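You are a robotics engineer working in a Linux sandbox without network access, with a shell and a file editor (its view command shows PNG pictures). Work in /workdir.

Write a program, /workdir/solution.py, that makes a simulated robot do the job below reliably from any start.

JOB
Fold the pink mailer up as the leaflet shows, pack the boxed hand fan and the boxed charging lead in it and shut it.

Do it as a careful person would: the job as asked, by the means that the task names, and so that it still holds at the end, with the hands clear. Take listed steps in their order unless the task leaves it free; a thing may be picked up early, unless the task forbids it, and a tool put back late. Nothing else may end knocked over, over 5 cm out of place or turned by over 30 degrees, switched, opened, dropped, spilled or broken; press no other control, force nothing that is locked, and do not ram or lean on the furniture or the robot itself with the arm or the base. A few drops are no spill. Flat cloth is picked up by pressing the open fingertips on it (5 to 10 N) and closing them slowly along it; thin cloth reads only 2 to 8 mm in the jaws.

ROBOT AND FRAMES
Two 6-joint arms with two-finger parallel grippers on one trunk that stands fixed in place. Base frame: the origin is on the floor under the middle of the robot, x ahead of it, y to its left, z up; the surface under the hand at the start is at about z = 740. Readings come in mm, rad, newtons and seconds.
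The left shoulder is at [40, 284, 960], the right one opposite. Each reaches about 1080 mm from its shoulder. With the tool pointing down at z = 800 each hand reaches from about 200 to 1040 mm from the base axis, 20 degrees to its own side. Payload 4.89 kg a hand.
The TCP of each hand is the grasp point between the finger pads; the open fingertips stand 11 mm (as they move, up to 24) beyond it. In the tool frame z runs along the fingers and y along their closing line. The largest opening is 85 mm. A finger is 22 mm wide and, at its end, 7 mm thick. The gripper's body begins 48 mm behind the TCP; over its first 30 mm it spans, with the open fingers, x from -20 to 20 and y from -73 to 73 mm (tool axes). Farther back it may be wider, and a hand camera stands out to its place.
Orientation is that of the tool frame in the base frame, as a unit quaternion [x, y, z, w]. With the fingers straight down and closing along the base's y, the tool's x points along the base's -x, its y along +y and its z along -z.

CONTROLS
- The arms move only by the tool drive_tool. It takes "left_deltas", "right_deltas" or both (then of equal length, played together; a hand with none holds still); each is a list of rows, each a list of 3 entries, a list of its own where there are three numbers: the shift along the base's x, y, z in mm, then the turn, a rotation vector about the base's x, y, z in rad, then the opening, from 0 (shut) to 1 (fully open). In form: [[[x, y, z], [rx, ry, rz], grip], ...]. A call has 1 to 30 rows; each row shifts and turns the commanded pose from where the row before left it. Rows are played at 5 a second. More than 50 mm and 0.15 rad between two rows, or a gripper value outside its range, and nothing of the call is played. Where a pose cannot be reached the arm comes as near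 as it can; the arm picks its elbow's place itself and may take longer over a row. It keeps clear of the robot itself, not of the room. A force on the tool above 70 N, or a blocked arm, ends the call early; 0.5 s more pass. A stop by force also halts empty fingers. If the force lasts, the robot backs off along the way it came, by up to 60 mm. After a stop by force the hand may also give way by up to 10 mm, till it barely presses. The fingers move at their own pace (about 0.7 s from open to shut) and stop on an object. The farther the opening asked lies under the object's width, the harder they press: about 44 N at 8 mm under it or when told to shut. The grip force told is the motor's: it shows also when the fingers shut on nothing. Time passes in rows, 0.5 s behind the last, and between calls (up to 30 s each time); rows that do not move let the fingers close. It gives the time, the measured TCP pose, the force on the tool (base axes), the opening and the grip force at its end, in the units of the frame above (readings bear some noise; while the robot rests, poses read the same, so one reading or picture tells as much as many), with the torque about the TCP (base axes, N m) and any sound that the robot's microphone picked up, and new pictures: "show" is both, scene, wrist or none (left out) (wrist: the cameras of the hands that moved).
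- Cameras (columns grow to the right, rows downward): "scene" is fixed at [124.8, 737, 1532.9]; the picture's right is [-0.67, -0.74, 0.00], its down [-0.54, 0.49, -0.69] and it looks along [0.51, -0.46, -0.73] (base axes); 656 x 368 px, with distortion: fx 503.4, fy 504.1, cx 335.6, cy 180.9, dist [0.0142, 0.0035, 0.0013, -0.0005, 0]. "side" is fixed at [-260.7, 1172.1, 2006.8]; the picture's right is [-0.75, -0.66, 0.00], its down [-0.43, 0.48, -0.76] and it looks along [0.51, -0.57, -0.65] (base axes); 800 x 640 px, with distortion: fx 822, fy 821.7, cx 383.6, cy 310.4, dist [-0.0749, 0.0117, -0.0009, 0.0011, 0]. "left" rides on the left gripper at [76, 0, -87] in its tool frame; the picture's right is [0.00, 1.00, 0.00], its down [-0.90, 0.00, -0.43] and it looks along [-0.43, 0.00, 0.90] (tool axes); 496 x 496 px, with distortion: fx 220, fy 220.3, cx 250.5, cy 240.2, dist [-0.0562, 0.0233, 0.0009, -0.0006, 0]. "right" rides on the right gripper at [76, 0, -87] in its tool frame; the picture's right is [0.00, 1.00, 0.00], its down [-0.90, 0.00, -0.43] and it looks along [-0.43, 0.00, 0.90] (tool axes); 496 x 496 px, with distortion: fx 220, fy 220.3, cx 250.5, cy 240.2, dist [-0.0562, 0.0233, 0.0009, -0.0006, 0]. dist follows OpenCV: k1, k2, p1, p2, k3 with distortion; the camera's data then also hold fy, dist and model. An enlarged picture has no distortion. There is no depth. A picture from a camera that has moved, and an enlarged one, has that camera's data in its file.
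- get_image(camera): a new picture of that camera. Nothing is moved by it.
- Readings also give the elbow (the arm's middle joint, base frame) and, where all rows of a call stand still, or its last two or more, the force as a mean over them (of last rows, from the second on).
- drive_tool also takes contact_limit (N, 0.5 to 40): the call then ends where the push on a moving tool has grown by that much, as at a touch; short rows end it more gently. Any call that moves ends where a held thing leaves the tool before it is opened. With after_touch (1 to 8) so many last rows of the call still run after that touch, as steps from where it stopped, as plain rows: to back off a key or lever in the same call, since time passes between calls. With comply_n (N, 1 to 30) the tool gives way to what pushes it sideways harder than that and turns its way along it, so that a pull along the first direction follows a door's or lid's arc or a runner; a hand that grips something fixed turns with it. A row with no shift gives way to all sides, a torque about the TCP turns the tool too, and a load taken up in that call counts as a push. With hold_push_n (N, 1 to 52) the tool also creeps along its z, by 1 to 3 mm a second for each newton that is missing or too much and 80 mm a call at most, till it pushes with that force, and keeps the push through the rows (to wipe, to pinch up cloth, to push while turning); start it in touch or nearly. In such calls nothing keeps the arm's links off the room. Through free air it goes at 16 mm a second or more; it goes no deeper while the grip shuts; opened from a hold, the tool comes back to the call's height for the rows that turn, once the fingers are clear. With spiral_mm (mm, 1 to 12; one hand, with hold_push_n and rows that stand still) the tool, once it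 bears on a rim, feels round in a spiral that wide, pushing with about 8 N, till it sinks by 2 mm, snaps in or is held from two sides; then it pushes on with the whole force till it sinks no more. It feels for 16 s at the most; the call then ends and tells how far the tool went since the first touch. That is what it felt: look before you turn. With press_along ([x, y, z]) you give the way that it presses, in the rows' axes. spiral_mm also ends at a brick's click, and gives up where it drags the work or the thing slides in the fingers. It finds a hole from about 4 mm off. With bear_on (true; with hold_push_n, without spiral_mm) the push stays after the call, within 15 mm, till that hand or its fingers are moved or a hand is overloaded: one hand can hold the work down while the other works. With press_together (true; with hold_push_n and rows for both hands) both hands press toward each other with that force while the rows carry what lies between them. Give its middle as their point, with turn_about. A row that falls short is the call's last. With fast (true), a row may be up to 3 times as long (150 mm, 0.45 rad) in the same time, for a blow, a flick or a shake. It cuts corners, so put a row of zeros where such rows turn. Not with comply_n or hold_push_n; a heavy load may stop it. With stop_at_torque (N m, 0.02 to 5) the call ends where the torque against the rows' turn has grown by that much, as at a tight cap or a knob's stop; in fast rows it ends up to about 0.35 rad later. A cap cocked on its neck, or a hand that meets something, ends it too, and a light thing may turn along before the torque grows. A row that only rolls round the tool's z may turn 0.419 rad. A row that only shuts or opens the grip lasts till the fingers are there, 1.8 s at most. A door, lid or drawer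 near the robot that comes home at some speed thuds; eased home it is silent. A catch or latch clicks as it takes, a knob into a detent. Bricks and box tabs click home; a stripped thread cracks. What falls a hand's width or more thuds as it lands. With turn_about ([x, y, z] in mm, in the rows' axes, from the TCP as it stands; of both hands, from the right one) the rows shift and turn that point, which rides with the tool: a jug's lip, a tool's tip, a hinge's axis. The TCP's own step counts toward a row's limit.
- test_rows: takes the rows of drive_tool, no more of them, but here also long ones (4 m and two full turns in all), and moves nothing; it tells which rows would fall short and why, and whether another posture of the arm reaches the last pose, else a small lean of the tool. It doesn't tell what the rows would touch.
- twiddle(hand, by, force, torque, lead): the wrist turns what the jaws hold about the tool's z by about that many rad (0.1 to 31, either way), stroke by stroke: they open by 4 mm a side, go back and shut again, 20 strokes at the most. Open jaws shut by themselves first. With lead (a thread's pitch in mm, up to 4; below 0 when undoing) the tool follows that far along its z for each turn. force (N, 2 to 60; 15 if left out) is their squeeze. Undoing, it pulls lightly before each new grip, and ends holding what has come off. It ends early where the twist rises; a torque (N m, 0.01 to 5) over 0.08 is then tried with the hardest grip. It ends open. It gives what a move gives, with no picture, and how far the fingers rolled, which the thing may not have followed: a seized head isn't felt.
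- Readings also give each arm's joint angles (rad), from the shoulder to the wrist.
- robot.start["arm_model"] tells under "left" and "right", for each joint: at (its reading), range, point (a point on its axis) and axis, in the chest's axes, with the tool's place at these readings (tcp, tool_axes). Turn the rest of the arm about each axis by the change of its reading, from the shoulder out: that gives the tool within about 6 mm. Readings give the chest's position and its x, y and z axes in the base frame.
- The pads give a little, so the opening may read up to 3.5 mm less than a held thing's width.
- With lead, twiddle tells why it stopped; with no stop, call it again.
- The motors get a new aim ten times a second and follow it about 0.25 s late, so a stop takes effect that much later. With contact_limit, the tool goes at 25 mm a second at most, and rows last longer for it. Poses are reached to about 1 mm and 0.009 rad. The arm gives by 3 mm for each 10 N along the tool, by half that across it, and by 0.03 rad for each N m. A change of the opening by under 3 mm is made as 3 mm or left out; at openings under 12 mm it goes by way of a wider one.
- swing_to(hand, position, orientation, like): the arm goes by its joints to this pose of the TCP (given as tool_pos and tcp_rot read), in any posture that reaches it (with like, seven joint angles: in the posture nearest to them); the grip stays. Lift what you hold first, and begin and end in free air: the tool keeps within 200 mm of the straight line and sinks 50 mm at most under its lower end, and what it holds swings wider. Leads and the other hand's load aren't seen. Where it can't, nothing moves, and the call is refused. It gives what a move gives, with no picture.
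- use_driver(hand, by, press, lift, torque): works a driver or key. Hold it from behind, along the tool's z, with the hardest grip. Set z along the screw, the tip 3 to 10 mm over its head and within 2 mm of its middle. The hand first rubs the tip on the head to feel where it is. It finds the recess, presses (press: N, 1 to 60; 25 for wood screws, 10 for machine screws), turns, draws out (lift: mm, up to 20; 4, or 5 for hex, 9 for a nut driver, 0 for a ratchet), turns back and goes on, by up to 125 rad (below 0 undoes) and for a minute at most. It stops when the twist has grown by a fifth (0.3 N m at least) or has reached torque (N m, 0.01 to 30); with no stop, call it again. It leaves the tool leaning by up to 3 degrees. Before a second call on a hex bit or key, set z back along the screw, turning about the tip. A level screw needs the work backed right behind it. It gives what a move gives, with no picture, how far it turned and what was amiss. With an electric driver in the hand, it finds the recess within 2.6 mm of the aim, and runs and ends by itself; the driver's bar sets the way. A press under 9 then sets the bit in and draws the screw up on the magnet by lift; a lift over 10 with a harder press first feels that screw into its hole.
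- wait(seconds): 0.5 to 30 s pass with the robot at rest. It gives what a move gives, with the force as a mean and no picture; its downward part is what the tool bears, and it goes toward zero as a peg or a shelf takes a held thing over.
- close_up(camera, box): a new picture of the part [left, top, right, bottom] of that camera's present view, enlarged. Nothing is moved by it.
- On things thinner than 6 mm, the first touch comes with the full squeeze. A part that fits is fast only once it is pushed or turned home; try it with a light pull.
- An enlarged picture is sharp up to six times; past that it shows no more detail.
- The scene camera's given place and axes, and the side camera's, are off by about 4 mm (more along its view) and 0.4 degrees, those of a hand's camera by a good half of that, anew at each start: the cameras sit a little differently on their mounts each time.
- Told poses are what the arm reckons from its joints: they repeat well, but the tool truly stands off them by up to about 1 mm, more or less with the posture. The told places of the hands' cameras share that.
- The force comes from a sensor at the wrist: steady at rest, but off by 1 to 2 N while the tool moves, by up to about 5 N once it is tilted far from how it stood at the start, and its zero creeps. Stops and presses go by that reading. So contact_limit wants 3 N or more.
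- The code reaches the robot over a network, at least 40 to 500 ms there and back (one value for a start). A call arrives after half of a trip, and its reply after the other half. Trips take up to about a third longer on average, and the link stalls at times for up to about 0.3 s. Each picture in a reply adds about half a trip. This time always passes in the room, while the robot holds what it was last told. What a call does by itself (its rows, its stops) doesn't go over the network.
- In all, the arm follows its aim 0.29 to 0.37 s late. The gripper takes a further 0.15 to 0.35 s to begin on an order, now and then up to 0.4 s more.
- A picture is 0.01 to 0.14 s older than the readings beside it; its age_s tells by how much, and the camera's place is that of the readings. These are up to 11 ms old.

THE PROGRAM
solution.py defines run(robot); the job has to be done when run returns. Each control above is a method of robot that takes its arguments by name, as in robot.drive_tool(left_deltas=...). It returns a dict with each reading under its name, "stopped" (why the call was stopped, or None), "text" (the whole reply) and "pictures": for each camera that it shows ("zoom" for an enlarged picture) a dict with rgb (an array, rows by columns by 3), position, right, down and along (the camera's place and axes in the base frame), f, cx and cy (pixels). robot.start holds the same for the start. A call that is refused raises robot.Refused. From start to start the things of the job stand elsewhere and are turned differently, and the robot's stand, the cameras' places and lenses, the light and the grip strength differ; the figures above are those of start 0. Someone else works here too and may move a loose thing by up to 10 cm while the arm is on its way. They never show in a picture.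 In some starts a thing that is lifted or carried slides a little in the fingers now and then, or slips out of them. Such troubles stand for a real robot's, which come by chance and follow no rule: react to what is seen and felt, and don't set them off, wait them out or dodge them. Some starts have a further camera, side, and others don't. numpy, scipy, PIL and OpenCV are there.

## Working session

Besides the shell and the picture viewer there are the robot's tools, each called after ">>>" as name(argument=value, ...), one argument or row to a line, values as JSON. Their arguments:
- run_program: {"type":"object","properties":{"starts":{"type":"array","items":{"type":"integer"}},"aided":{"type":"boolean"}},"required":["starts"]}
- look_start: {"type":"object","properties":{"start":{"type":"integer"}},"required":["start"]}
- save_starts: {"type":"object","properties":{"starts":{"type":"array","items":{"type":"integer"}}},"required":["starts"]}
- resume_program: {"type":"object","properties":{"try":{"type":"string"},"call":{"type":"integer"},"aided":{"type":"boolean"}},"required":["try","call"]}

Start 0 reads:
time: 0.0
left_tool_pos: [517.2, 216.4, 1058.4]
left_tcp_rot: [-0.001, 1.0, 0.0, 0.001]
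left_wrist_force: [0.0, 0.0, 0.0]
left_moment: [0.0, 0.0, 0.0]
left_finger_gap: 85.0
left_gripper_force: 0.0
left_joint angles: [0.148, -0.002, 0.0, 1.791, 1.791, 1.571, 0.15]
left_elbow: [57.9, 413.0, 1384.9]
right_tool_pos: [645.3, -334.6, 1021.7]
right_tcp_rot: [-0.001, 1.0, -0.001, 0.0]
right_wrist_force: [0.0, 0.0, 0.0]
right_moment: [0.0, 0.0, 0.0]
right_finger_gap: 85.0
right_gripper_force: 0.1
right_joint angles: [-0.084, 0.236, 0.0, 1.618, 1.855, 1.573, -0.084]
right_elbow: [160.0, -420.8, 1373.0]
chest position: [0.1, -0.2, 959.9]
chest axes: [[1.0, 0.0004, 0.0], [-0.0004, 1.0, 0.0], [0.0, 0.0, 1.0]]
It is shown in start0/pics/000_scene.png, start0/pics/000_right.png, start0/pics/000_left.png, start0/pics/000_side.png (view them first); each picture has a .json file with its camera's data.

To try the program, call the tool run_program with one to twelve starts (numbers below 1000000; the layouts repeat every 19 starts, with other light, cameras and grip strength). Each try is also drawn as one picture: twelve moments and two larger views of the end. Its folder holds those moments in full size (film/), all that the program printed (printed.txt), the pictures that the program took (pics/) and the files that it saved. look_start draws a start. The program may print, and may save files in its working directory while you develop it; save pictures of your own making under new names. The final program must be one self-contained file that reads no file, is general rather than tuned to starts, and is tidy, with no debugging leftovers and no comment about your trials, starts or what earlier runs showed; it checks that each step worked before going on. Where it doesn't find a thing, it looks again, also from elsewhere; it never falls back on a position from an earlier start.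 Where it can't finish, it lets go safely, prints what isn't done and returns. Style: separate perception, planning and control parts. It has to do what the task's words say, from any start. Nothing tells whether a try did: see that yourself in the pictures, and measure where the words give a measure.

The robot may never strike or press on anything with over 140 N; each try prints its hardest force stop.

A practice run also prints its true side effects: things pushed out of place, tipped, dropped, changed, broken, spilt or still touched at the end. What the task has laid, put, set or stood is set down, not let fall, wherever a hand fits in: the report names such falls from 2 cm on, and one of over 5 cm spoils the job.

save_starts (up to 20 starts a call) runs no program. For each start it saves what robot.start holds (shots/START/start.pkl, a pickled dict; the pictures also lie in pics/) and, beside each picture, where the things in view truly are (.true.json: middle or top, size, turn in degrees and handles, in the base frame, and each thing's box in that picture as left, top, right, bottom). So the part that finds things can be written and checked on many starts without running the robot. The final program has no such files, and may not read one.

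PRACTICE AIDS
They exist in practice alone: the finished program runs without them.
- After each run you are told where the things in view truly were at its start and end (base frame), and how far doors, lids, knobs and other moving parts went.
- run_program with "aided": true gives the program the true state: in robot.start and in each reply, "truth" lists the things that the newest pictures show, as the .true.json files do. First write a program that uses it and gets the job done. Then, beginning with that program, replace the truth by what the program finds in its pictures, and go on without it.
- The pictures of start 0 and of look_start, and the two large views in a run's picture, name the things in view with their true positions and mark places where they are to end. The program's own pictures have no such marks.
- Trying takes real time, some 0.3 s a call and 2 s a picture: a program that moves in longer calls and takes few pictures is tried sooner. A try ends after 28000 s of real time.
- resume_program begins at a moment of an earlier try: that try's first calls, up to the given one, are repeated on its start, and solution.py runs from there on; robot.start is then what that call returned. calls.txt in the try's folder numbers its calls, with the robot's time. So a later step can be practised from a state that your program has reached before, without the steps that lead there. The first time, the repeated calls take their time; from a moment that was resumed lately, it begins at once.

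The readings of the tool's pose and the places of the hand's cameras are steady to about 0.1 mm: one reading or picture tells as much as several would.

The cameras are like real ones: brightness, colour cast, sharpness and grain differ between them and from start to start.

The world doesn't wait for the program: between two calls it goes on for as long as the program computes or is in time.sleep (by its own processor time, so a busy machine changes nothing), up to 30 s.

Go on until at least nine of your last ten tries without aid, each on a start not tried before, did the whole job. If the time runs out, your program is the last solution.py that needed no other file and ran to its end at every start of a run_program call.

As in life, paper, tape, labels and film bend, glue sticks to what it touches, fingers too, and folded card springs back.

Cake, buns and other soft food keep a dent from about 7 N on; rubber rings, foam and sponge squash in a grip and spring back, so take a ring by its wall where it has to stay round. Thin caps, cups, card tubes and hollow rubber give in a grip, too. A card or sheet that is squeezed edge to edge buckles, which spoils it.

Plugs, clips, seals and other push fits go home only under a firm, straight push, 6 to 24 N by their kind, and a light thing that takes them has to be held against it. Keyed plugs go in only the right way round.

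```bash
cd /workdir; ls -laR . | head -60; cat start0/pics/*.json; nproc; free -g; python3 -c "import cv2, scipy, numpy; print(cv2.__version__, scipy.__version__, numpy.__version__)"
```

```text
.:
total 16
drwxr-xr-x  4 agent agent 4096 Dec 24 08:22 .
drwxr-xr-x 22 root  root  4096 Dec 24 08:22 ..
drwxr-xr-x  2 agent agent 4096 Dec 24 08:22 pics
drwxr-xr-x  3 agent agent 4096 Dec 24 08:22 start0

./pics:
total 8
drwxr-xr-x 2 agent agent 4096 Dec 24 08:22 .
drwxr-xr-x 4 agent agent 4096 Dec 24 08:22 ..

./start0:
total 12
drwxr-xr-x 3 agent agent 4096 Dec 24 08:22 .
drwxr-xr-x 4 agent agent 4096 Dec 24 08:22 ..
drwxr-xr-x 2 agent agent 4096 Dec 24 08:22 pics

./start0/pics:
total 1768
drwxr-xr-x 2 agent agent   4096 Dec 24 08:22 .
drwxr-xr-x 3 agent agent   4096 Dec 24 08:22 ..
-rw-r--r-- 1 agent agent    273 Jan  1  1970 000_left.json
-rw-r--r-- 1 agent agent 317719 Jan  1  1970 000_left.png
-rw-r--r-- 1 agent agent    273 Jan  1  1970 000_right.json
-rw-r--r-- 1 agent agent 323684 Jan  1  1970 000_right.png
-rw-r--r-- 1 agent agent    273 Jan  1  1970 000_scene.json
-rw-r--r-- 1 agent agent 350388 Jan  1  1970 000_scene.png
-rw-r--r-- 1 agent agent    278 Jan  1  1970 000_side.json
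-rw-r--r-- 1 agent agent 783788 Jan  1  1970 000_side.png
{"position": [442.0, 216.1, 1146.1], "right": [-0.0018, 1.0, -0.0002], "down": [0.9027, 0.0017, 0.4302], "along": [0.4302, 0.0006, -0.9027], "f": 220.0, "cx": 250.5, "cy": 240.2, "fy": 220.3, "dist": [-0.0562, 0.0233, 0.0009, -0.0006, 0], "model": "radial", "age_s": 0.124}{"position": [569.2, -334.8, 1108.5], "right": [-0.0016, 1.0, -0.0031], "down": [0.903, 0.0028, 0.4296], "along": [0.4296, -0.0021, -0.903], "f": 220.0, "cx": 250.5, "cy": 240.2, "fy": 220.3, "dist": [-0.0562, 0.0233, 0.0009, -0.0006, 0], "model": "radial", "age_s": 0.102}{"position": [124.8, 737.0, 1532.9], "right": [-0.6719, -0.7406, 0.0], "down": [-0.5378, 0.488, -0.6875], "along": [0.5091, -0.462, -0.7262], "f": 503.4, "cx": 335.6, "cy": 180.9, "fy": 504.1, "dist": [0.0142, 0.0035, 0.0013, -0.0005, 0], "model": "radial", "age_s": 0.094}{"position": [-260.7, 1172.1, 2006.8], "right": [-0.7481, -0.6636, 0.0], "down": [-0.4284, 0.4829, -0.7637], "along": [0.5068, -0.5713, -0.6456], "f": 822.0, "cx": 383.6, "cy": 310.4, "fy": 821.7, "dist": [-0.0749, 0.0117, -0.0009, 0.0011, 0], "model": "radial", "age_s": 0.113}2
               total        used        free      shared  buff/cache   available
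Mem:               3           0           3           0           0           3
Swap:              0           0           0
4.12.0 1.16.1 2.3.5
```

View /workdir/start0/pics/000_scene.png

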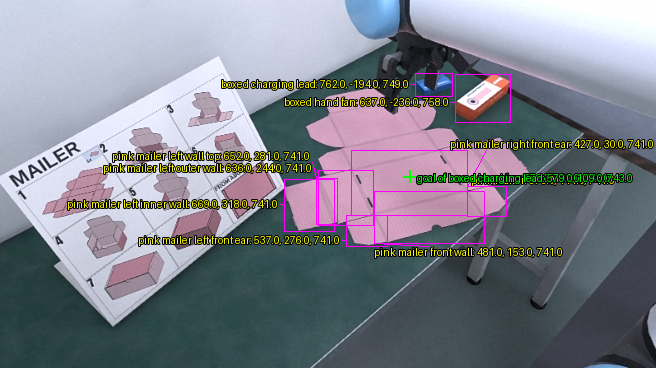

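View /workdir/start0/pics/000_right.png

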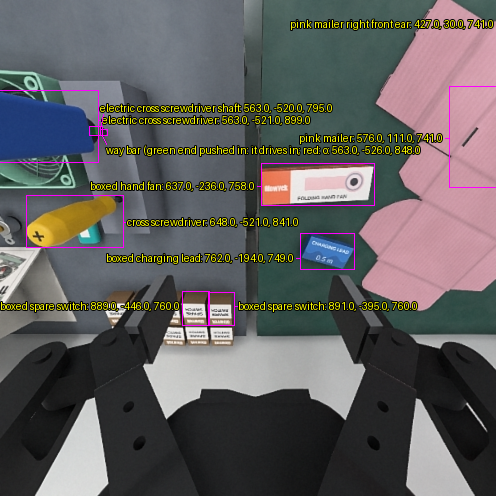

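View /workdir/start0/pics/000_left.png

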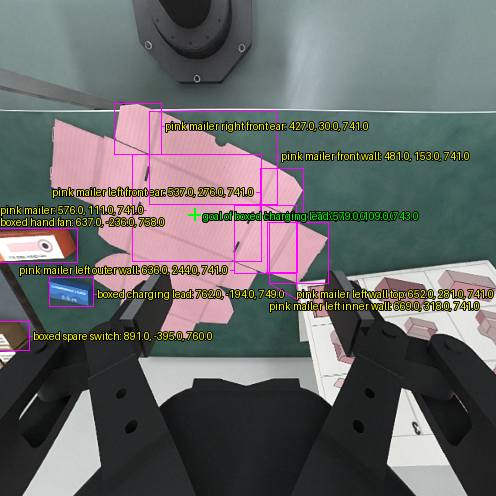

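View /workdir/start0/pics/000_side.png

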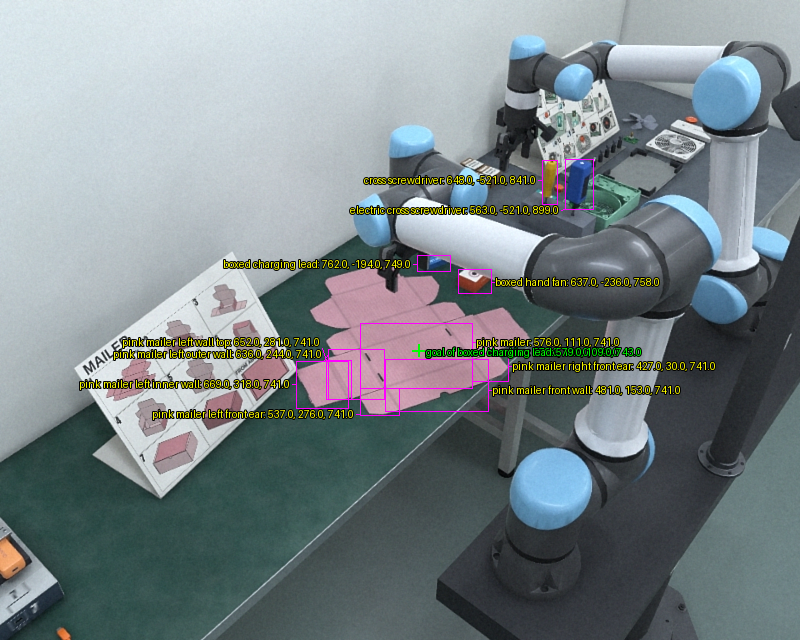

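>>> save_starts(
  starts=[0,1,2,3,4,5,6,7,8,9,10,11,12,13,14,15,16,17,18],
)

```text
shots/0: start.pkl, pics/000_scene.true.json, pics/000_right.true.json, pics/000_left.true.json, pics/000_side.true.json
shots/1: start.pkl, pics/000_scene.true.json, pics/000_right.true.json, pics/000_left.true.json, pics/000_side.true.json
shots/2: start.pkl, pics/000_scene.true.json, pics/000_right.true.json, pics/000_left.true.json, pics/000_side.true.json
shots/3: start.pkl, pics/000_scene.true.json, pics/000_right.true.json, pics/000_left.true.json, pics/000_side.true.json
shots/4: start.pkl, pics/000_scene.true.json, pics/000_right.true.json, pics/000_left.true.json, pics/000_side.true.json
shots/5: start.pkl, pics/000_scene.true.json, pics/000_right.true.json, pics/000_left.true.json, pics/000_side.true.json
shots/6: start.pkl, pics/000_scene.true.json, pics/000_right.true.json, pics/000_left.true.json, pics/000_side.true.json
shots/7: start.pkl, pics/000_scene.true.json, pics/000_right.true.json, pics/000_left.true.json, pics/000_side.true.json
shots/8: start.pkl, pics/000_scene.true.json, pics/000_right.true.json, pics/000_left.true.json, pics/000_side.true.json
shots/9: start.pkl, pics/000_scene.true.json, pics/000_right.true.json, pics/000_left.true.json, pics/000_side.true.json
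shots/10: start.pkl, pics/000_scene.true.json, pics/000_right.true.json, pics/000_left.true.json, pics/000_side.true.json
shots/11: start.pkl, pics/000_scene.true.json, pics/000_right.true.json, pics/000_left.true.json, pics/000_side.true.json
shots/12: start.pkl, pics/000_scene.true.json, pics/000_right.true.json, pics/000_left.true.json, pics/000_side.true.json
shots/13: start.pkl, pics/000_scene.true.json, pics/000_right.true.json, pics/000_left.true.json, pics/000_side.true.json
shots/14: start.pkl, pics/000_scene.true.json, pics/000_right.true.json, pics/000_left.true.json, pics/000_side.true.json
shots/15: start.pkl, pics/000_scene.true.json, pics/000_right.true.json, pics/000_left.true.json, pics/000_side.true.json
shots/16: start.pkl, pics/000_scene.true.json, pics/000_right.true.json, pics/000_left.true.json, pics/000_side.true.json
shots/17: start.pkl, pics/000_scene.true.json, pics/000_right.true.json, pics/000_left.true.json, pics/000_side.true.json
shots/18: start.pkl, pics/000_scene.true.json, pics/000_right.true.json, pics/000_left.true.json, pics/000_side.true.json
```

```bash
cd /workdir; ls shots/0/pics; cat shots/0/pics/000_left.true.json; echo; python3 -c "
import pickle
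d=pickle.load(open('shots/0/start.pkl','rb'))
for k,v in d.items():
    if k=='pictures':
        for c,p in v.items(): print(c,{a:(b if a!='rgb' else b.shape) for a,b in p.items()})
    else: print(k,v)
"
```

```text
000_left.json
000_left.png
000_left.true.json
000_right.json
000_right.png
000_right.true.json
000_scene.json
000_scene.png
000_scene.true.json
000_side.json
000_side.png
000_side.true.json
{"time_s": 0.0, "things": [{"name": "pink mailer", "centre": [576.0, 111.0, 741.0], "size": [216.0, 133.0, 3.0], "yaw": -114.0, "tilt": 0, "foot_top_z": [740.0, 743.0], "box": [132, 154, 261, 261]}, {"name": "boxed hand fan", "centre": [637.0, -236.0, 758.0], "size": [165.0, 50.0, 36.0], "yaw": 93.0, "tilt": 0, "foot_top_z": [740.0, 776.0], "box": [-5, 228, 77, 262]}, {"name": "pink mailer inside", "top": [579.0, 109.0, 743.0], "size": [172.0, 106.0], "yaw": -114.0}, {"name": "boxed charging lead", "centre": [762.0, -194.0, 749.0], "size": [85.0, 45.0, 18.0], "yaw": 73.0, "tilt": 0, "foot_top_z": [740.0, 758.0], "box": [49, 277, 93, 306]}, {"name": "electric cross screwdriver", "centre": [563.0, -521.0, 899.0], "size": [42.0, 42.0, 134.0], "yaw": 0.0, "tilt": 0, "foot_top_z": [832.0, 966.0]}, {"name": "cross screwdriver", "centre": [648.0, -521.0, 841.0], "size": [32.0, 28.0, 190.0], "yaw": 0.0, "tilt": 1, "foot_top_z": [746.0, 936.0]}, {"name": "way bar (green end pushed in: it drives in; red: o", "centre": [563.0, -526.0, 848.0], "moves": "slides", "axis": [0.0, -1.0, -0.01], "now": 5.0, "shut_open": [-5.0, 5.0]}, {"name": "electric cross screwdriver shaft", "centre": [563.0, -520.0, 795.0], "moves": "turns", "axis": [0.0, -0.01, 1.0], "pivot": [563.0, -520.0, 746.0], "now": -0.0, "shut_open": [0.0, 360.0]}, {"name": "pink mailer left front ear", "centre": [537.0, 276.0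, 741.0], "handles": [[551.0, 297.0, 741.0]], "moves": "turns", "axis": [0.91, -0.41, 0.0], "pivot": [523.0, 249.0, 741.0], "now": -0.0, "shut_open": [90.0, 0.0], "box": [260, 168, 303, 215]}, {"name": "pink mailer front wall", "centre": [481.0, 153.0, 741.0], "moves": "turns", "axis": [0.41, 0.91, 0.0], "pivot": [515.0, 138.0, 741.0], "now": 0.0, "shut_open": [90.0, 0.0], "box": [149, 111, 277, 204]}, {"name": "pink mailer left outer wall", "centre": [636.0, 244.0, 741.0], "moves": "turns", "axis": [0.91, -0.41, 0.0], "pivot": [620.0, 209.0, 741.0], "now": -0.0, "shut_open": [90.0, 0.0], "box": [234, 205, 296, 273]}, {"name": "pink mailer left wall top", "centre": [652.0, 281.0, 741.0], "moves": "turns", "axis": [0.91, -0.41, 0.0], "pivot": [651.0, 278.0, 741.0], "now": 0.0, "shut_open": [90.0, 0.0], "box": [267, 222, 297, 272]}, {"name": "boxed spare switch", "centre": [891.0, -395.0, 760.0], "size": [45.0, 55.0, 40.0], "yaw": -90.0, "tilt": 0, "foot_top_z": [740.0, 780.0], "box": [-7, 321, 29, 350]}, {"name": "pink mailer left inner wall", "centre": [669.0, 318.0, 741.0], "handles": [[681.0, 345.0, 741.0]], "moves": "turns", "axis": [0.91, -0.41, 0.0], "pivot": [654.0, 284.0, 741.0], "now": 0.0, "shut_open": [90.0, 0.0], "box": [269, 222, 328, 283]}, {"name": "boxed spare switch", "centre": [889.0, -446.0, 760.0], "size": [45.0, 55.0, 40.0], "yaw": -91.0, "tilt": 0, "foot_top_z": [740.0, 780.0]}, {"name": "pink mailer right front ear", "centre": [427.0, 30.0, 741.0], "handles": [[420.0, 6.0, 741.0]], "moves": "turns", "axis": [-0.91, 0.41, 0.0], "pivot": [437.0, 58.0, 741.0], "now": -0.0, "shut_open": [90.0, 0.0], "box": [114, 103, 161, 154]}]}
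stopped None
text time: 0.0
left_tool_pos: [517.2, 216.4, 1058.4]
left_tcp_rot: [-0.001, 1.0, 0.0, 0.001]
left_wrist_force: [0.0, 0.0, 0.0]
left_moment: [0.0, 0.0, 0.0]
left_finger_gap: 85.0
left_gripper_force: 0.0
left_joint angles: [0.148, -0.002, 0.0, 1.791, 1.791, 1.571, 0.15]
left_elbow: [57.9, 413.0, 1384.9]
right_tool_pos: [645.3, -334.6, 1021.7]
right_tcp_rot: [-0.001, 1.0, -0.001, 0.0]
right_wrist_force: [0.0, 0.0, 0.0]
right_moment: [0.0, 0.0, 0.0]
right_finger_gap: 85.0
right_gripper_force: 0.1
right_joint angles: [-0.084, 0.236, 0.0, 1.618, 1.855, 1.573, -0.084]
right_elbow: [160.0, -420.8, 1373.0]
chest position: [0.1, -0.2, 959.9]
chest axes: [[1.0, 0.0004, 0.0], [-0.0004, 1.0, 0.0], [0.0, 0.0, 1.0]]
time 0.0
left_tool_pos [517.2, 216.4, 1058.4]
left_tcp_rot [-0.001, 1.0, 0.0, 0.001]
left_wrist_force [0.0, 0.0, 0.0]
left_moment [0.0, 0.0, 0.0]
left_finger_gap 85.0
left_gripper_force 0.0
left_joint angles [0.148, -0.002, 0.0, 1.791, 1.791, 1.571, 0.15]
left_elbow [57.9, 413.0, 1384.9]
right_tool_pos [645.3, -334.6, 1021.7]
right_tcp_rot [-0.001, 1.0, -0.001, 0.0]
right_wrist_force [0.0, 0.0, 0.0]
right_moment [0.0, 0.0, 0.0]
right_finger_gap 85.0
right_gripper_force 0.1
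right_joint angles [-0.084, 0.236, 0.0, 1.618, 1.855, 1.573, -0.084]
right_elbow [160.0, -420.8, 1373.0]
chest position [0.1, -0.2, 959.9]
chest axes [[1.0, 0.0004, 0.0], [-0.0004, 1.0, 0.0], [0.0, 0.0, 1.0]]
scene {'position': array([ 124.8,  737. , 1532.9]), 'right': array([-0.6719, -0.7406,  0.    ]), 'down': array([-0.5378,  0.488 , -0.6875]), 'along': array([ 0.5091, -0.462 , -0.7262]), 'f': 503.4, 'cx': 335.6, 'cy': 180.9, 'fy': 504.1, 'dist': array([ 0.0142,  0.0035,  0.0013, -0.0005,  0.    ]), 'model': 'radial', 'age_s': 0.094, 'rgb': (368, 656, 3)}
right {'position': array([ 569.2, -334.8, 1108.5]), 'right': array([-0.0016,  1.    , -0.0031]), 'down': array([0.903 , 0.0028, 0.4296]), 'along': array([ 0.4296, -0.0021, -0.903 ]), 'f': 220.0, 'cx': 250.5, 'cy': 240.2, 'fy': 220.3, 'dist': array([-0.0562,  0.0233,  0.0009, -0.0006,  0.    ]), 'model': 'radial', 'age_s': 0.102, 'rgb': (496, 496, 3)}
left {'position': array([ 442. ,  216.1, 1146.1]), 'right': array([-1.8e-03,  1.0e+00, -2.0e-04]), 'down': array([0.9027, 0.0017, 0.4302]), 'along': array([ 4.302e-01,  6.000e-04, -9.027e-01]), 'f': 220.0, 'cx': 250.5, 'cy': 240.2, 'fy': 220.3, 'dist': array([-0.0562,  0.0233,  0.0009, -0.0006,  0.    ]), 'model': 'radial', 'age_s': 0.124, 'rgb': (496, 496, 3)}
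side {'position': array([-260.7, 1172.1, 2006.8]), 'right': array([-0.7481, -0.6636,  0.    ]), 'down': array([-0.4284,  0.4829, -0.7637]), 'along': array([ 0.5068, -0.5713, -0.6456]), 'f': 822.0, 'cx': 383.6, 'cy': 310.4, 'fy': 821.7, 'dist': array([-0.0749,  0.0117, -0.0009,  0.0011,  0.    ]), 'model': 'radial', 'age_s': 0.113, 'rgb': (640, 800, 3)}
arm_model {'left': {'at': [0.14835, -0.0014, 0.0, 1.79036, 1.79018, 1.57115, 0.1494], 'range': [[-2.96706, 2.96706], [-1.65806, 1.95477], [0.0, 0.0], [0.03491, 2.86234], [-1.15192, 4.76475], [-2.96706, 2.96706], [-3.05433, 3.05433]], 'point': [[60.0, 420.0, 0.0], [39.6, 283.5, 0.0], [39.6, 283.5, 0.0], [58.4, 413.2, 425.0], [436.9, 356.6, 340.1], [418.1, 231.0, 340.1], [517.2, 216.2, 240.2]], 'axis': [[0.0, 0.0, -1.0], [0.1478, 0.989, 0.0], [0.0, 0.0, 0.0], [0.1478, 0.989, 0.0], [-0.1478, -0.989, 0.0], [0.989, -0.1478, 0.001], [-0.0011, -0.0003, 1.0]], 'slides': [False, False, False, False, False, False, False], 'tcp': [517.3, 216.3, 98.2], 'tool_axes': [[-1.0, -0.0011, -0.0011], [-0.0011, 1.0, 0.0003], [0.0011, 0.0003, -1.0]]}, 'right': {'at': [-0.08325, 0.23632, 0.0, 1.61809, 1.85494, 1.57289, -0.08447], 'range': [[-2.96706, 2.96706], [-1.65806, 1.95477], [0.0, 0.0], [0.03491, 2.86234], [-1.15192, 4.76475], [-2.96706, 2.96706], [-3.05433, 3.05433]], 'point': [[60.0, -420.0, 0.0], [71.5, -282.5, 0.0], [71.5, -282.5, 0.0], [159.7, -421.3, 413.2], [534.8, -452.6, 303.5], [545.3, -326.0, 303.5], [645.0, -334.5, 203.5]], 'axis': [[0.0, 0.0, 1.0], [0.0831, 0.9965, 0.0], [0.0, 0.0, 0.0], [0.0831, 0.9965, 0.0], [-0.0831, -0.9965, 0.0], [-0.9965, 0.0831, -0.0004], [0.0003, -0.0022, -1.0]], 'slides': [False, False, False, False, False, False, False], 'tcp': [645.0, -334.8, 61.5], 'tool_axes': [[-1.0, -0.0013, -0.0003], [-0.0013, 1.0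, -0.0022], [0.0003, -0.0022, -1.0]]}}
```

```bash
cd /workdir; python3 -c "
import pickle,json,glob
for s in range(19):
    d=pickle.load(open(f'shots/{s}/start.pkl','rb'))
    T={}
    for f in glob.glob(f'shots/{s}/pics/*.true.json'):
        for t in json.load(open(f))['things']: T[t['name']]=t
    print(s, d['left_tool_pos'], d['right_tool_pos'], d['chest position'], d['pictures']['scene']['position'], list(d['pictures']))
    for n in T:
        if n in ('pink mailer','boxed hand fan','boxed charging lead','pink mailer inside') or ('mailer' in n and 'moves' not in T[n]): print('   ',n,T[n].get('centre'),T[n]['size'],T[n]['yaw'])
    print('     ',[n for n in T if 'mailer' not in n])
T={}
for f in glob.glob(f'shots/0/pics/*.true.json'):
    for t in json.load(open(f))['things']: T[t['name']]=t
for t in T.values(): print(t)
"
python3 -c "
from PIL import Image
for cam,(w,h),nx in (('scene',(656,368),3),('side',(533,427),4)):
    ims=[Image.open(f'/workdir/shots/{s}/pics/000_{cam}.png').resize((w,h)) for s in range(19)]
    M=Image.new('RGB',(w*nx,h*4))
    for i,im in enumerate(ims[:nx*4]): M.paste(im,((i%nx)*w,(i//nx)*h))
    M.save(f'/workdir/pics/m_{cam}.png')
"
```

```text
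0 [517.2, 216.4, 1058.4] [645.3, -334.6, 1021.7] [0.1, -0.2, 959.9] [ 124.8  737.  1532.9] ['scene', 'right', 'left', 'side']
    pink mailer [576.0, 111.0, 741.0] [216.0, 133.0, 3.0] -114.0
    boxed hand fan [637.0, -236.0, 758.0] [165.0, 50.0, 36.0] 93.0
    pink mailer inside None [172.0, 106.0] -114.0
    boxed charging lead [762.0, -194.0, 749.0] [85.0, 45.0, 18.0] 73.0
      ['boxed hand fan', 'boxed charging lead', 'electric cross screwdriver', 'cross screwdriver', 'way bar (green end pushed in: it drives in; red: o', 'electric cross screwdriver shaft', 'boxed spare switch']
1 [609.8, 362.8, 1040.9] [740.4, -318.2, 974.8] [0.0, -0.0, 960.1] [ 208.2 1029.3 1452.1] ['scene', 'right', 'left', 'side']
    pink mailer [645.0, 202.0, 741.0] [216.0, 133.0, 3.0] -60.0
    boxed hand fan [742.0, -208.0, 758.0] [165.0, 50.0, 36.0] -117.0
    pink mailer inside None [172.0, 106.0] -60.0
    boxed charging lead [616.0, -165.0, 749.0] [85.0, 45.0, 18.0] 165.0
      ['boxed hand fan', 'boxed charging lead', 'electric cross screwdriver', 'cross screwdriver', 'way bar (green end pushed in: it drives in; red: o', 'electric cross screwdriver shaft', 'boxed spare switch']
2 [483.2, 284.5, 1069.7] [640.0, -243.6, 1011.1] [0.0, -0.0, 960.1] [ 327.  -401.1 1661.7] ['scene', 'right', 'left', 'side']
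    pink mailer [579.0, 151.0, 741.0] [216.0, 133.0, 3.0] -102.0
    boxed hand fan [646.0, -226.0, 758.0] [165.0, 50.0, 36.0] -38.0
    pink mailer inside None [172.0, 106.0] -102.0
    boxed charging lead [872.0, -91.0, 749.0] [85.0, 45.0, 18.0] 144.0
      ['boxed hand fan', 'boxed charging lead', 'electric cross screwdriver', 'cross screwdriver', 'way bar (green end pushed in: it drives in; red: o']
3 [621.3, 264.0, 998.4] [654.4, -252.5, 972.5] [-0.0, -0.1, 960.0] [ 390.7 1093.  1558.3] ['scene', 'right', 'left', 'side']
    pink mailer [589.0, 142.0, 741.0] [216.0, 133.0, 3.0] -85.0
    boxed hand fan [652.0, -192.0, 758.0] [165.0, 50.0, 36.0] 171.0
    pink mailer inside None [172.0, 106.0] -85.0
    boxed charging lead [903.0, -57.0, 749.0] [85.0, 45.0, 18.0] 30.0
      ['boxed hand fan', 'boxed charging lead', 'electric cross screwdriver', 'cross screwdriver', 'way bar (green end pushed in: it drives in; red: o', 'electric cross screwdriver shaft']
4 [662.2, 249.1, 1006.3] [517.8, -214.7, 988.8] [-0.1, 0.1, 960.1] [ 834.8 -528.4 1683.5] ['scene', 'right', 'left', 'side']
    pink mailer [674.0, 67.0, 741.0] [216.0, 133.0, 3.0] -86.0
    boxed hand fan [914.0, -215.0, 758.0] [165.0, 50.0, 36.0] -177.0
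    pink mailer inside None [172.0, 106.0] -86.0
    boxed charging lead [673.0, -284.0, 749.0] [85.0, 45.0, 18.0] 114.0
      ['boxed hand fan', 'boxed charging lead']
5 [597.5, 334.9, 1040.3] [692.2, -224.9, 1011.8] [0.0, 0.0, 960.0] [ 860.1 1100.9 1950.5] ['scene', 'right', 'left', 'side']
    pink mailer [672.0, 166.0, 741.0] [216.0, 133.0, 3.0] -92.0
    boxed hand fan [630.0, -183.0, 758.0] [165.0, 50.0, 36.0] 29.0
    pink mailer inside None [172.0, 106.0] -92.0
    boxed charging lead [839.0, -143.0, 749.0] [85.0, 45.0, 18.0] -35.0
      ['boxed hand fan', 'boxed charging lead', 'electric cross screwdriver', 'cross screwdriver', 'way bar (green end pushed in: it drives in; red: o']
6 [573.2, 202.9, 1026.3] [595.9, -238.5, 982.4] [0.1, -0.2, 960.0] [ 761.6 -552.9 2038.8] ['scene', 'right', 'left', 'side']
    pink mailer [668.0, 113.0, 741.0] [216.0, 133.0, 3.0] -103.0
    boxed hand fan [913.0, -216.0, 758.0] [165.0, 50.0, 36.0] 176.0
    pink mailer inside None [172.0, 106.0] -103.0
    boxed charging lead [750.0, -193.0, 749.0] [85.0, 45.0, 18.0] -147.0
      ['boxed hand fan', 'boxed charging lead', 'electric cross screwdriver']
7 [614.3, 286.8, 1028.4] [586.2, -230.3, 1030.2] [-0.1, -0.1, 959.9] [ -82.1 1064.9 1646.1] ['scene', 'right', 'left', 'side']
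    pink mailer [697.0, 121.0, 741.0] [216.0, 133.0, 3.0] -81.0
    boxed hand fan [688.0, -216.0, 758.0] [165.0, 50.0, 36.0] -26.0
    pink mailer inside None [172.0, 106.0] -81.0
    boxed charging lead [835.0, -182.0, 749.0] [85.0, 45.0, 18.0] -83.0
      ['boxed hand fan', 'boxed charging lead', 'electric cross screwdriver', 'way bar (green end pushed in: it drives in; red: o', 'cross screwdriver']
8 [620.8, 305.9, 1073.6] [623.7, -254.5, 1058.8] [-0.1, -0.2, 960.1] [ 308.9 1296.4 1741.6] ['scene', 'right', 'left', 'side']
    pink mailer [661.0, 166.0, 741.0] [216.0, 133.0, 3.0] -92.0
    boxed hand fan [614.0, -175.0, 758.0] [165.0, 50.0, 36.0] -153.0
    pink mailer inside None [172.0, 106.0] -92.0
    boxed charging lead [856.0, -171.0, 749.0] [85.0, 45.0, 18.0] -97.0
      ['boxed hand fan', 'boxed charging lead', 'electric cross screwdriver', 'way bar (green end pushed in: it drives in; red: o', 'cross screwdriver', 'electric cross screwdriver shaft']
9 [576.4, 254.5, 1021.4] [622.0, -252.3, 1027.5] [-0.0, 0.1, 960.1] [ 265.6 1309.4 1549.1] ['scene', 'right', 'left', 'side']
    pink mailer [631.0, 104.0, 741.0] [216.0, 133.0, 3.0] -91.0
    boxed hand fan [778.0, -234.0, 758.0] [165.0, 50.0, 36.0] -87.0
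    pink mailer inside None [172.0, 106.0] -91.0
    boxed charging lead [874.0, -177.0, 749.0] [85.0, 45.0, 18.0] -83.0
      ['boxed hand fan', 'boxed charging lead', 'electric cross screwdriver', 'way bar (green end pushed in: it drives in; red: o']
10 [530.1, 182.6, 1051.4] [519.0, -211.3, 1032.3] [-0.1, -0.0, 960.1] [ 289.6  860.6 1510.3] ['scene', 'right', 'left', 'side']
    pink mailer [670.0, 133.0, 741.0] [216.0, 133.0, 3.0] -98.0
    boxed hand fan [713.0, -230.0, 758.0] [165.0, 50.0, 36.0] -113.0
    pink mailer inside None [172.0, 106.0] -98.0
    boxed charging lead [909.0, -132.0, 749.0] [85.0, 45.0, 18.0] -103.0
      ['boxed hand fan', 'boxed charging lead']
11 [675.9, 335.2, 1027.6] [542.6, -139.9, 1056.1] [0.1, -0.0, 960.1] [  35.4 1241.4 1671.4] ['scene', 'right', 'left', 'side']
    pink mailer [691.0, 200.0, 741.0] [216.0, 133.0, 3.0] -64.0
    boxed hand fan [625.0, -52.0, 758.0] [165.0, 50.0, 36.0] -40.0
    pink mailer inside None [172.0, 106.0] -64.0
    boxed charging lead [784.0, -134.0, 749.0] [85.0, 45.0, 18.0] -145.0
      ['boxed hand fan', 'boxed charging lead', 'electric cross screwdriver', 'way bar (green end pushed in: it drives in; red: o']
12 [546.9, 311.3, 1057.6] [549.4, -110.8, 1003.4] [0.2, 0.2, 960.0] [ 842.2 -263.  1731.8] ['scene', 'right', 'left', 'side']
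    pink mailer [603.0, 268.0, 741.0] [216.0, 133.0, 3.0] -104.0
    boxed hand fan [526.0, -90.0, 758.0] [165.0, 50.0, 36.0] 26.0
    pink mailer inside None [172.0, 106.0] -104.0
    boxed charging lead [756.0, -99.0, 749.0] [85.0, 45.0, 18.0] -48.0
      ['boxed hand fan', 'boxed charging lead', 'electric cross screwdriver', 'way bar (green end pushed in: it drives in; red: o', 'cross screwdriver']
13 [678.4, 251.8, 1063.4] [550.1, -249.6, 1071.9] [-0.0, -0.1, 960.0] [ 131.7  902.3 1500.5] ['scene', 'right', 'left', 'side']
    pink mailer [641.0, 87.0, 741.0] [216.0, 133.0, 3.0] -121.0
    boxed hand fan [547.0, -326.0, 758.0] [165.0, 50.0, 36.0] -161.0
    pink mailer inside None [172.0, 106.0] -121.0
    boxed charging lead [715.0, -255.0, 749.0] [85.0, 45.0, 18.0] 81.0
      ['boxed hand fan', 'boxed charging lead']
14 [623.9, 311.9, 1077.1] [682.5, -292.6, 1032.5] [-0.2, 0.0, 960.0] [ 119.2  678.5 1700. ] ['scene', 'right', 'left', 'side']
    pink mailer [570.0, 144.0, 741.0] [216.0, 133.0, 3.0] -73.0
    boxed hand fan [519.0, -158.0, 758.0] [165.0, 50.0, 36.0] 141.0
    pink mailer inside None [172.0, 106.0] -73.0
    boxed charging lead [648.0, -187.0, 749.0] [85.0, 45.0, 18.0] -92.0
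      ['boxed hand fan', 'boxed charging lead', 'cross screwdriver', 'electric cross screwdriver', 'way bar (green end pushed in: it drives in; red: o', 'electric cross screwdriver shaft', 'boxed spare switch']
15 [725.6, 334.2, 975.4] [618.4, -207.6, 1055.1] [-0.1, -0.1, 960.0] [ 926.7 -600.8 1945.8] ['scene', 'right', 'left', 'side']
    pink mailer [622.0, 173.0, 741.0] [216.0, 133.0, 3.0] -105.0
    boxed hand fan [669.0, -186.0, 758.0] [165.0, 50.0, 36.0] -85.0
    pink mailer inside None [172.0, 106.0] -105.0
    boxed charging lead [872.0, -131.0, 749.0] [85.0, 45.0, 18.0] -150.0
      ['boxed hand fan', 'boxed charging lead', 'electric cross screwdriver']
16 [597.1, 231.4, 982.3] [662.0, -310.2, 1033.2] [0.2, 0.1, 959.8] [ 245.3 1242.3 1780.9] ['scene', 'right', 'left', 'side']
    pink mailer [636.0, 176.0, 741.0] [216.0, 133.0, 3.0] -86.0
    boxed hand fan [628.0, -204.0, 758.0] [165.0, 50.0, 36.0] -26.0
    pink mailer inside None [172.0, 106.0] -86.0
    boxed charging lead [858.0, -189.0, 749.0] [85.0, 45.0, 18.0] 147.0
      ['boxed hand fan', 'boxed charging lead', 'electric cross screwdriver', 'cross screwdriver', 'way bar (green end pushed in: it drives in; red: o', 'electric cross screwdriver shaft']
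17 [520.5, 331.8, 991.4] [603.3, -216.9, 1055.0] [0.0, -0.1, 960.0] [  30.7 -385.7 1930.2] ['scene', 'right', 'left', 'side']
    pink mailer [629.0, 231.0, 741.0] [216.0, 133.0, 3.0] -106.0
    boxed hand fan [586.0, -157.0, 758.0] [165.0, 50.0, 36.0] 72.0
    pink mailer inside None [172.0, 106.0] -106.0
    boxed charging lead [897.0, -72.0, 749.0] [85.0, 45.0, 18.0] 80.0
      ['boxed hand fan', 'boxed charging lead', 'electric cross screwdriver', 'way bar (green end pushed in: it drives in; red: o', 'cross screwdriver']
18 [552.4, 98.4, 1045.3] [684.7, -429.2, 1077.9] [0.1, 0.0, 960.0] [  67.5 1499.1 1864.5] ['scene', 'right', 'left', 'side']
    pink mailer [630.0, 38.0, 741.0] [216.0, 133.0, 3.0] -103.0
    boxed hand fan [583.0, -269.0, 758.0] [165.0, 50.0, 36.0] 167.0
    pink mailer inside None [172.0, 106.0] -103.0
    boxed charging lead [867.0, -297.0, 749.0] [85.0, 45.0, 18.0] 126.0
      ['boxed hand fan', 'boxed charging lead', 'electric cross screwdriver', 'cross screwdriver', 'way bar (green end pushed in: it drives in; red: o', 'electric cross screwdriver shaft']
{'name': 'pink mailer', 'centre': [576.0, 111.0, 741.0], 'size': [216.0, 133.0, 3.0], 'yaw': -114.0, 'tilt': 0, 'foot_top_z': [740.0, 743.0], 'box': [132, 154, 261, 261]}
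{'name': 'boxed hand fan', 'centre': [637.0, -236.0, 758.0], 'size': [165.0, 50.0, 36.0], 'yaw': 93.0, 'tilt': 0, 'foot_top_z': [740.0, 776.0], 'box': [-5, 228, 77, 262]}
{'name': 'pink mailer inside', 'top': [579.0, 109.0, 743.0], 'size': [172.0, 106.0], 'yaw': -114.0}
{'name': 'boxed charging lead', 'centre': [762.0, -194.0, 749.0], 'size': [85.0, 45.0, 18.0], 'yaw': 73.0, 'tilt': 0, 'foot_top_z': [740.0, 758.0], 'box': [49, 277, 93, 306]}
{'name': 'electric cross screwdriver', 'centre': [563.0, -521.0, 899.0], 'size': [42.0, 42.0, 134.0], 'yaw': 0.0, 'tilt': 0, 'foot_top_z': [832.0, 966.0]}
{'name': 'cross screwdriver', 'centre': [648.0, -521.0, 841.0], 'size': [32.0, 28.0, 190.0], 'yaw': 0.0, 'tilt': 1, 'foot_top_z': [746.0, 936.0]}
{'name': 'way bar (green end pushed in: it drives in; red: o', 'centre': [563.0, -526.0, 848.0], 'moves': 'slides', 'axis': [0.0, -1.0, -0.01], 'now': 5.0, 'shut_open': [-5.0, 5.0]}
{'name': 'electric cross screwdriver shaft', 'centre': [563.0, -520.0, 795.0], 'moves': 'turns', 'axis': [0.0, -0.01, 1.0], 'pivot': [563.0, -520.0, 746.0], 'now': -0.0, 'shut_open': [0.0, 360.0]}
{'name': 'pink mailer left front ear', 'centre': [537.0, 276.0, 741.0], 'handles': [[551.0, 297.0, 741.0]], 'moves': 'turns', 'axis': [0.91, -0.41, 0.0], 'pivot': [523.0, 249.0, 741.0], 'now': -0.0, 'shut_open': [90.0, 0.0], 'box': [260, 168, 303, 215]}
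{'name': 'pink mailer front wall', 'centre': [481.0, 153.0, 741.0], 'moves': 'turns', 'axis': [0.41, 0.91, 0.0], 'pivot': [515.0, 138.0, 741.0], 'now': 0.0, 'shut_open': [90.0, 0.0], 'box': [149, 111, 277, 204]}
{'name': 'pink mailer left outer wall', 'centre': [636.0, 244.0, 741.0], 'moves': 'turns', 'axis': [0.91, -0.41, 0.0], 'pivot': [620.0, 209.0, 741.0], 'now': -0.0, 'shut_open': [90.0, 0.0], 'box': [234, 205, 296, 273]}
{'name': 'pink mailer left wall top', 'centre': [652.0, 281.0, 741.0], 'moves': 'turns', 'axis': [0.91, -0.41, 0.0], 'pivot': [651.0, 278.0, 741.0], 'now': 0.0, 'shut_open': [90.0, 0.0], 'box': [267, 222, 297, 272]}
{'name': 'boxed spare switch', 'centre': [889.0, -446.0, 760.0], 'size': [45.0, 55.0, 40.0], 'yaw': -91.0, 'tilt': 0, 'foot_top_z': [740.0, 780.0]}
{'name': 'pink mailer left inner wall', 'centre': [669.0, 318.0, 741.0], 'handles': [[681.0, 345.0, 741.0]], 'moves': 'turns', 'axis': [0.91, -0.41, 0.0], 'pivot': [654.0, 284.0, 741.0], 'now': 0.0, 'shut_open': [90.0, 0.0], 'box': [269, 222, 328, 283]}
{'name': 'pink mailer right front ear', 'centre': [427.0, 30.0, 741.0], 'handles': [[420.0, 6.0, 741.0]], 'moves': 'turns', 'axis': [-0.91, 0.41, 0.0], 'pivot': [437.0, 58.0, 741.0], 'now': -0.0, 'shut_open': [90.0, 0.0], 'box': [114, 103, 161, 154]}
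```

View /workdir/pics/m_scene.png

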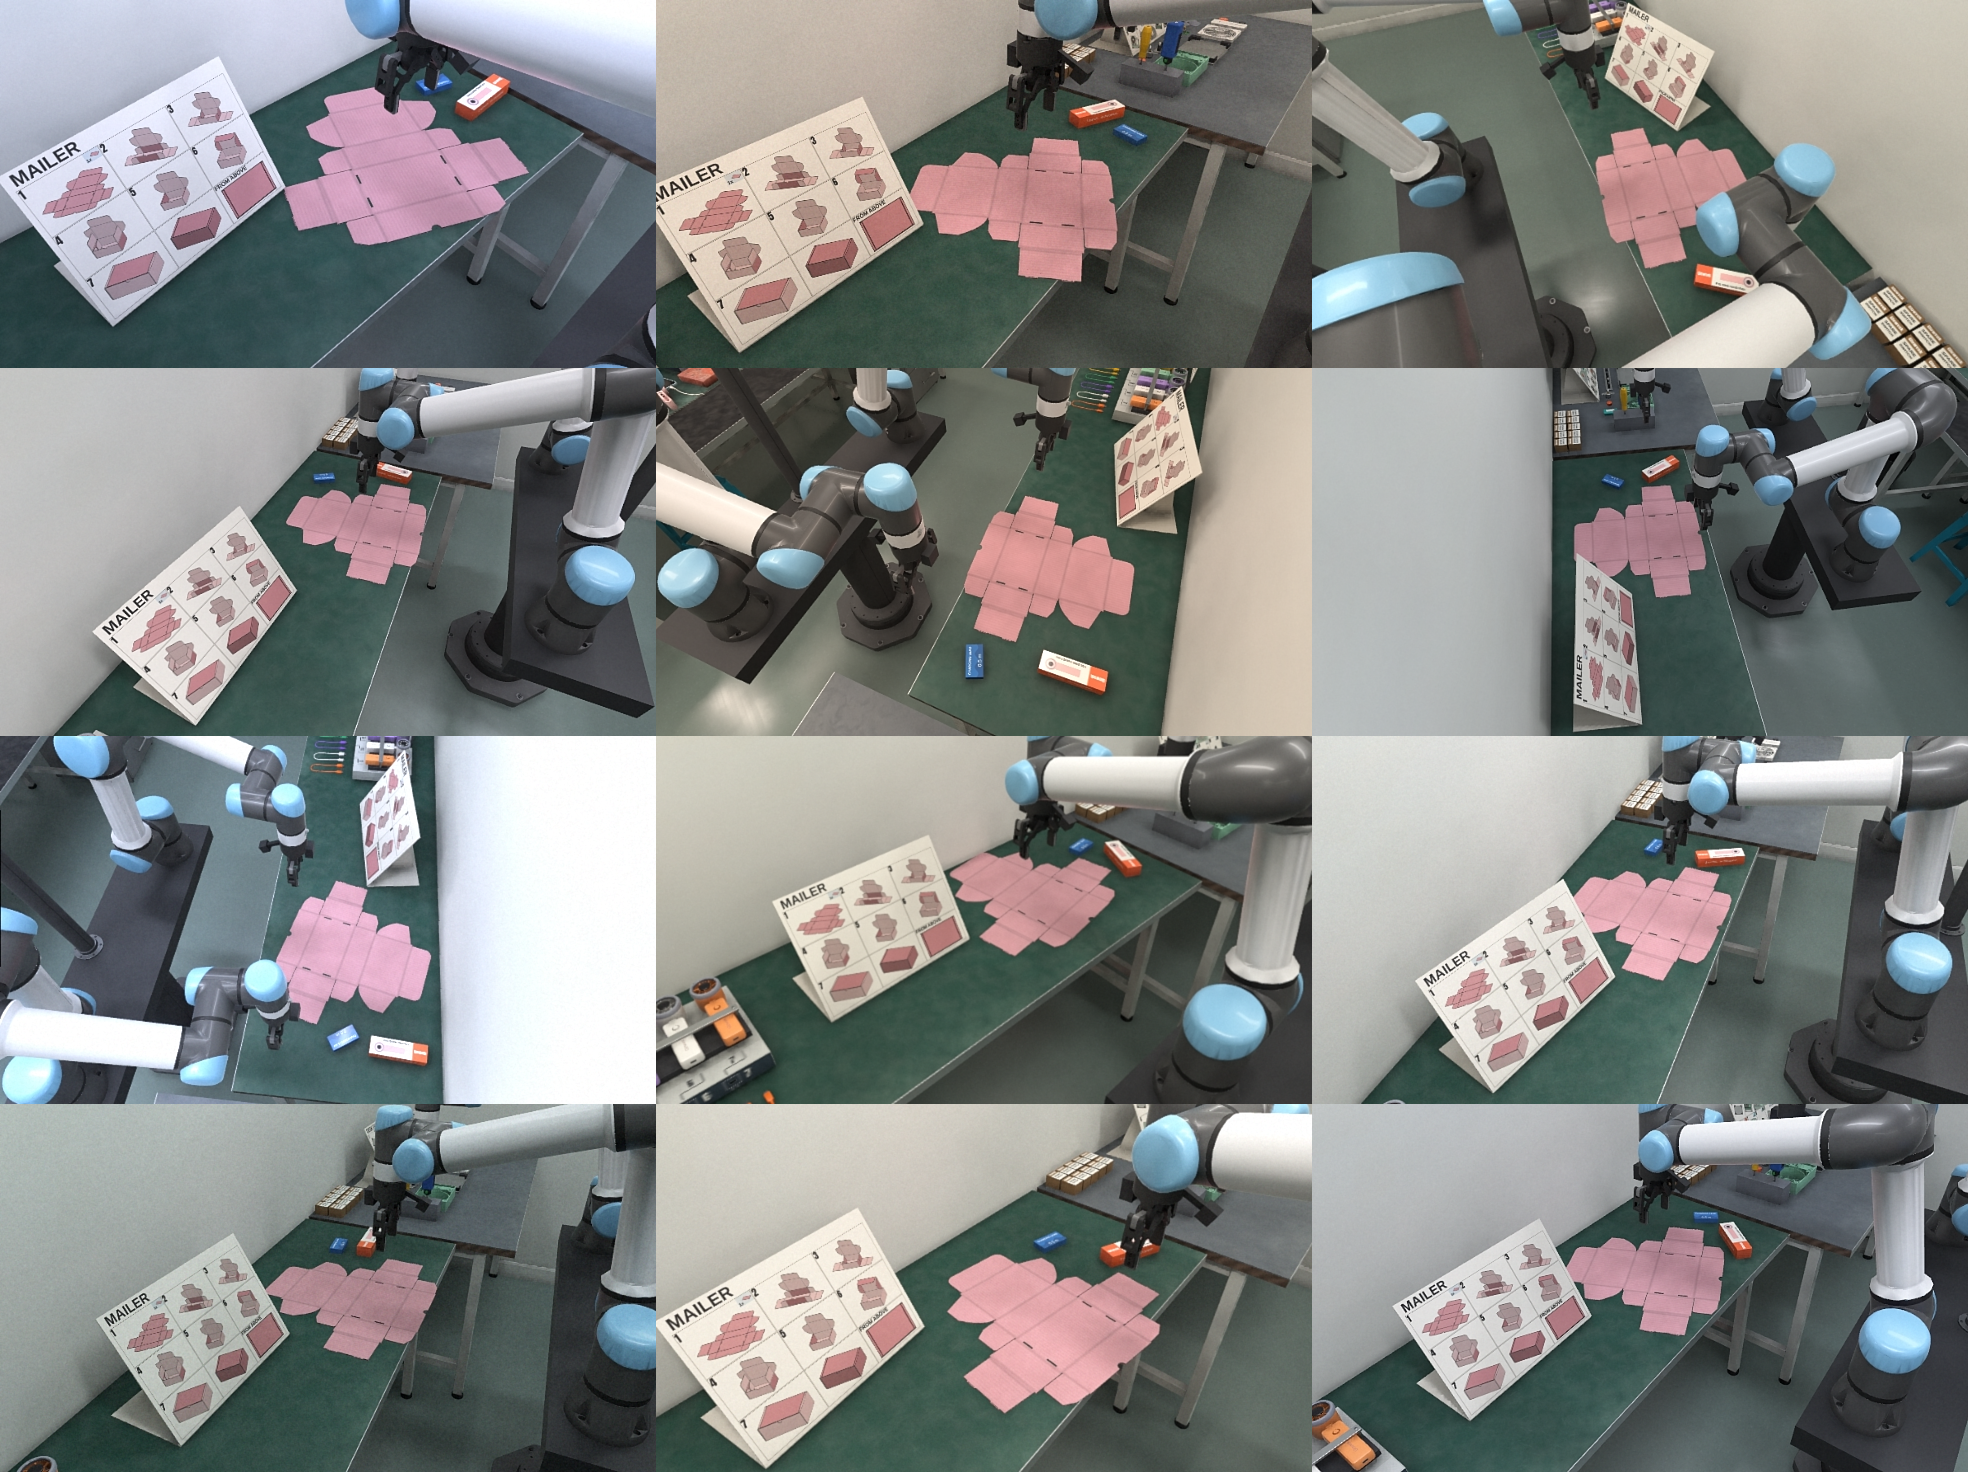

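```bash
cd /workdir; cat > solution.py <<'EOF'
import numpy as np, json
def run(robot):
    print(json.dumps(robot.start.get('truth')))
    for b in ([0,90,280,360],[10,170,110,250],[90,115,190,205],[160,110,250,180],[40,220,130,300],[110,185,200,255],[175,150,255,220],[65,260,165,340],[135,215,225,295],[195,190,275,265]):
        r=robot.close_up(camera='scene',box=b)
    r=robot.close_up(camera='scene',box=[245,125,475,295])
    print(r['text']); print(json.dumps(r.get('truth')))
    r=robot.close_up(camera='scene',box=[245,125,365,245])
    print(json.dumps(r.get('truth')))
    r=robot.close_up(camera='left',box=[0,100,250,350])
    print(r['text']); print({k:(v if k!='rgb' else v.shape) for k,v in r['pictures']['zoom'].items()})
EOF
```

```text
(no output)
```

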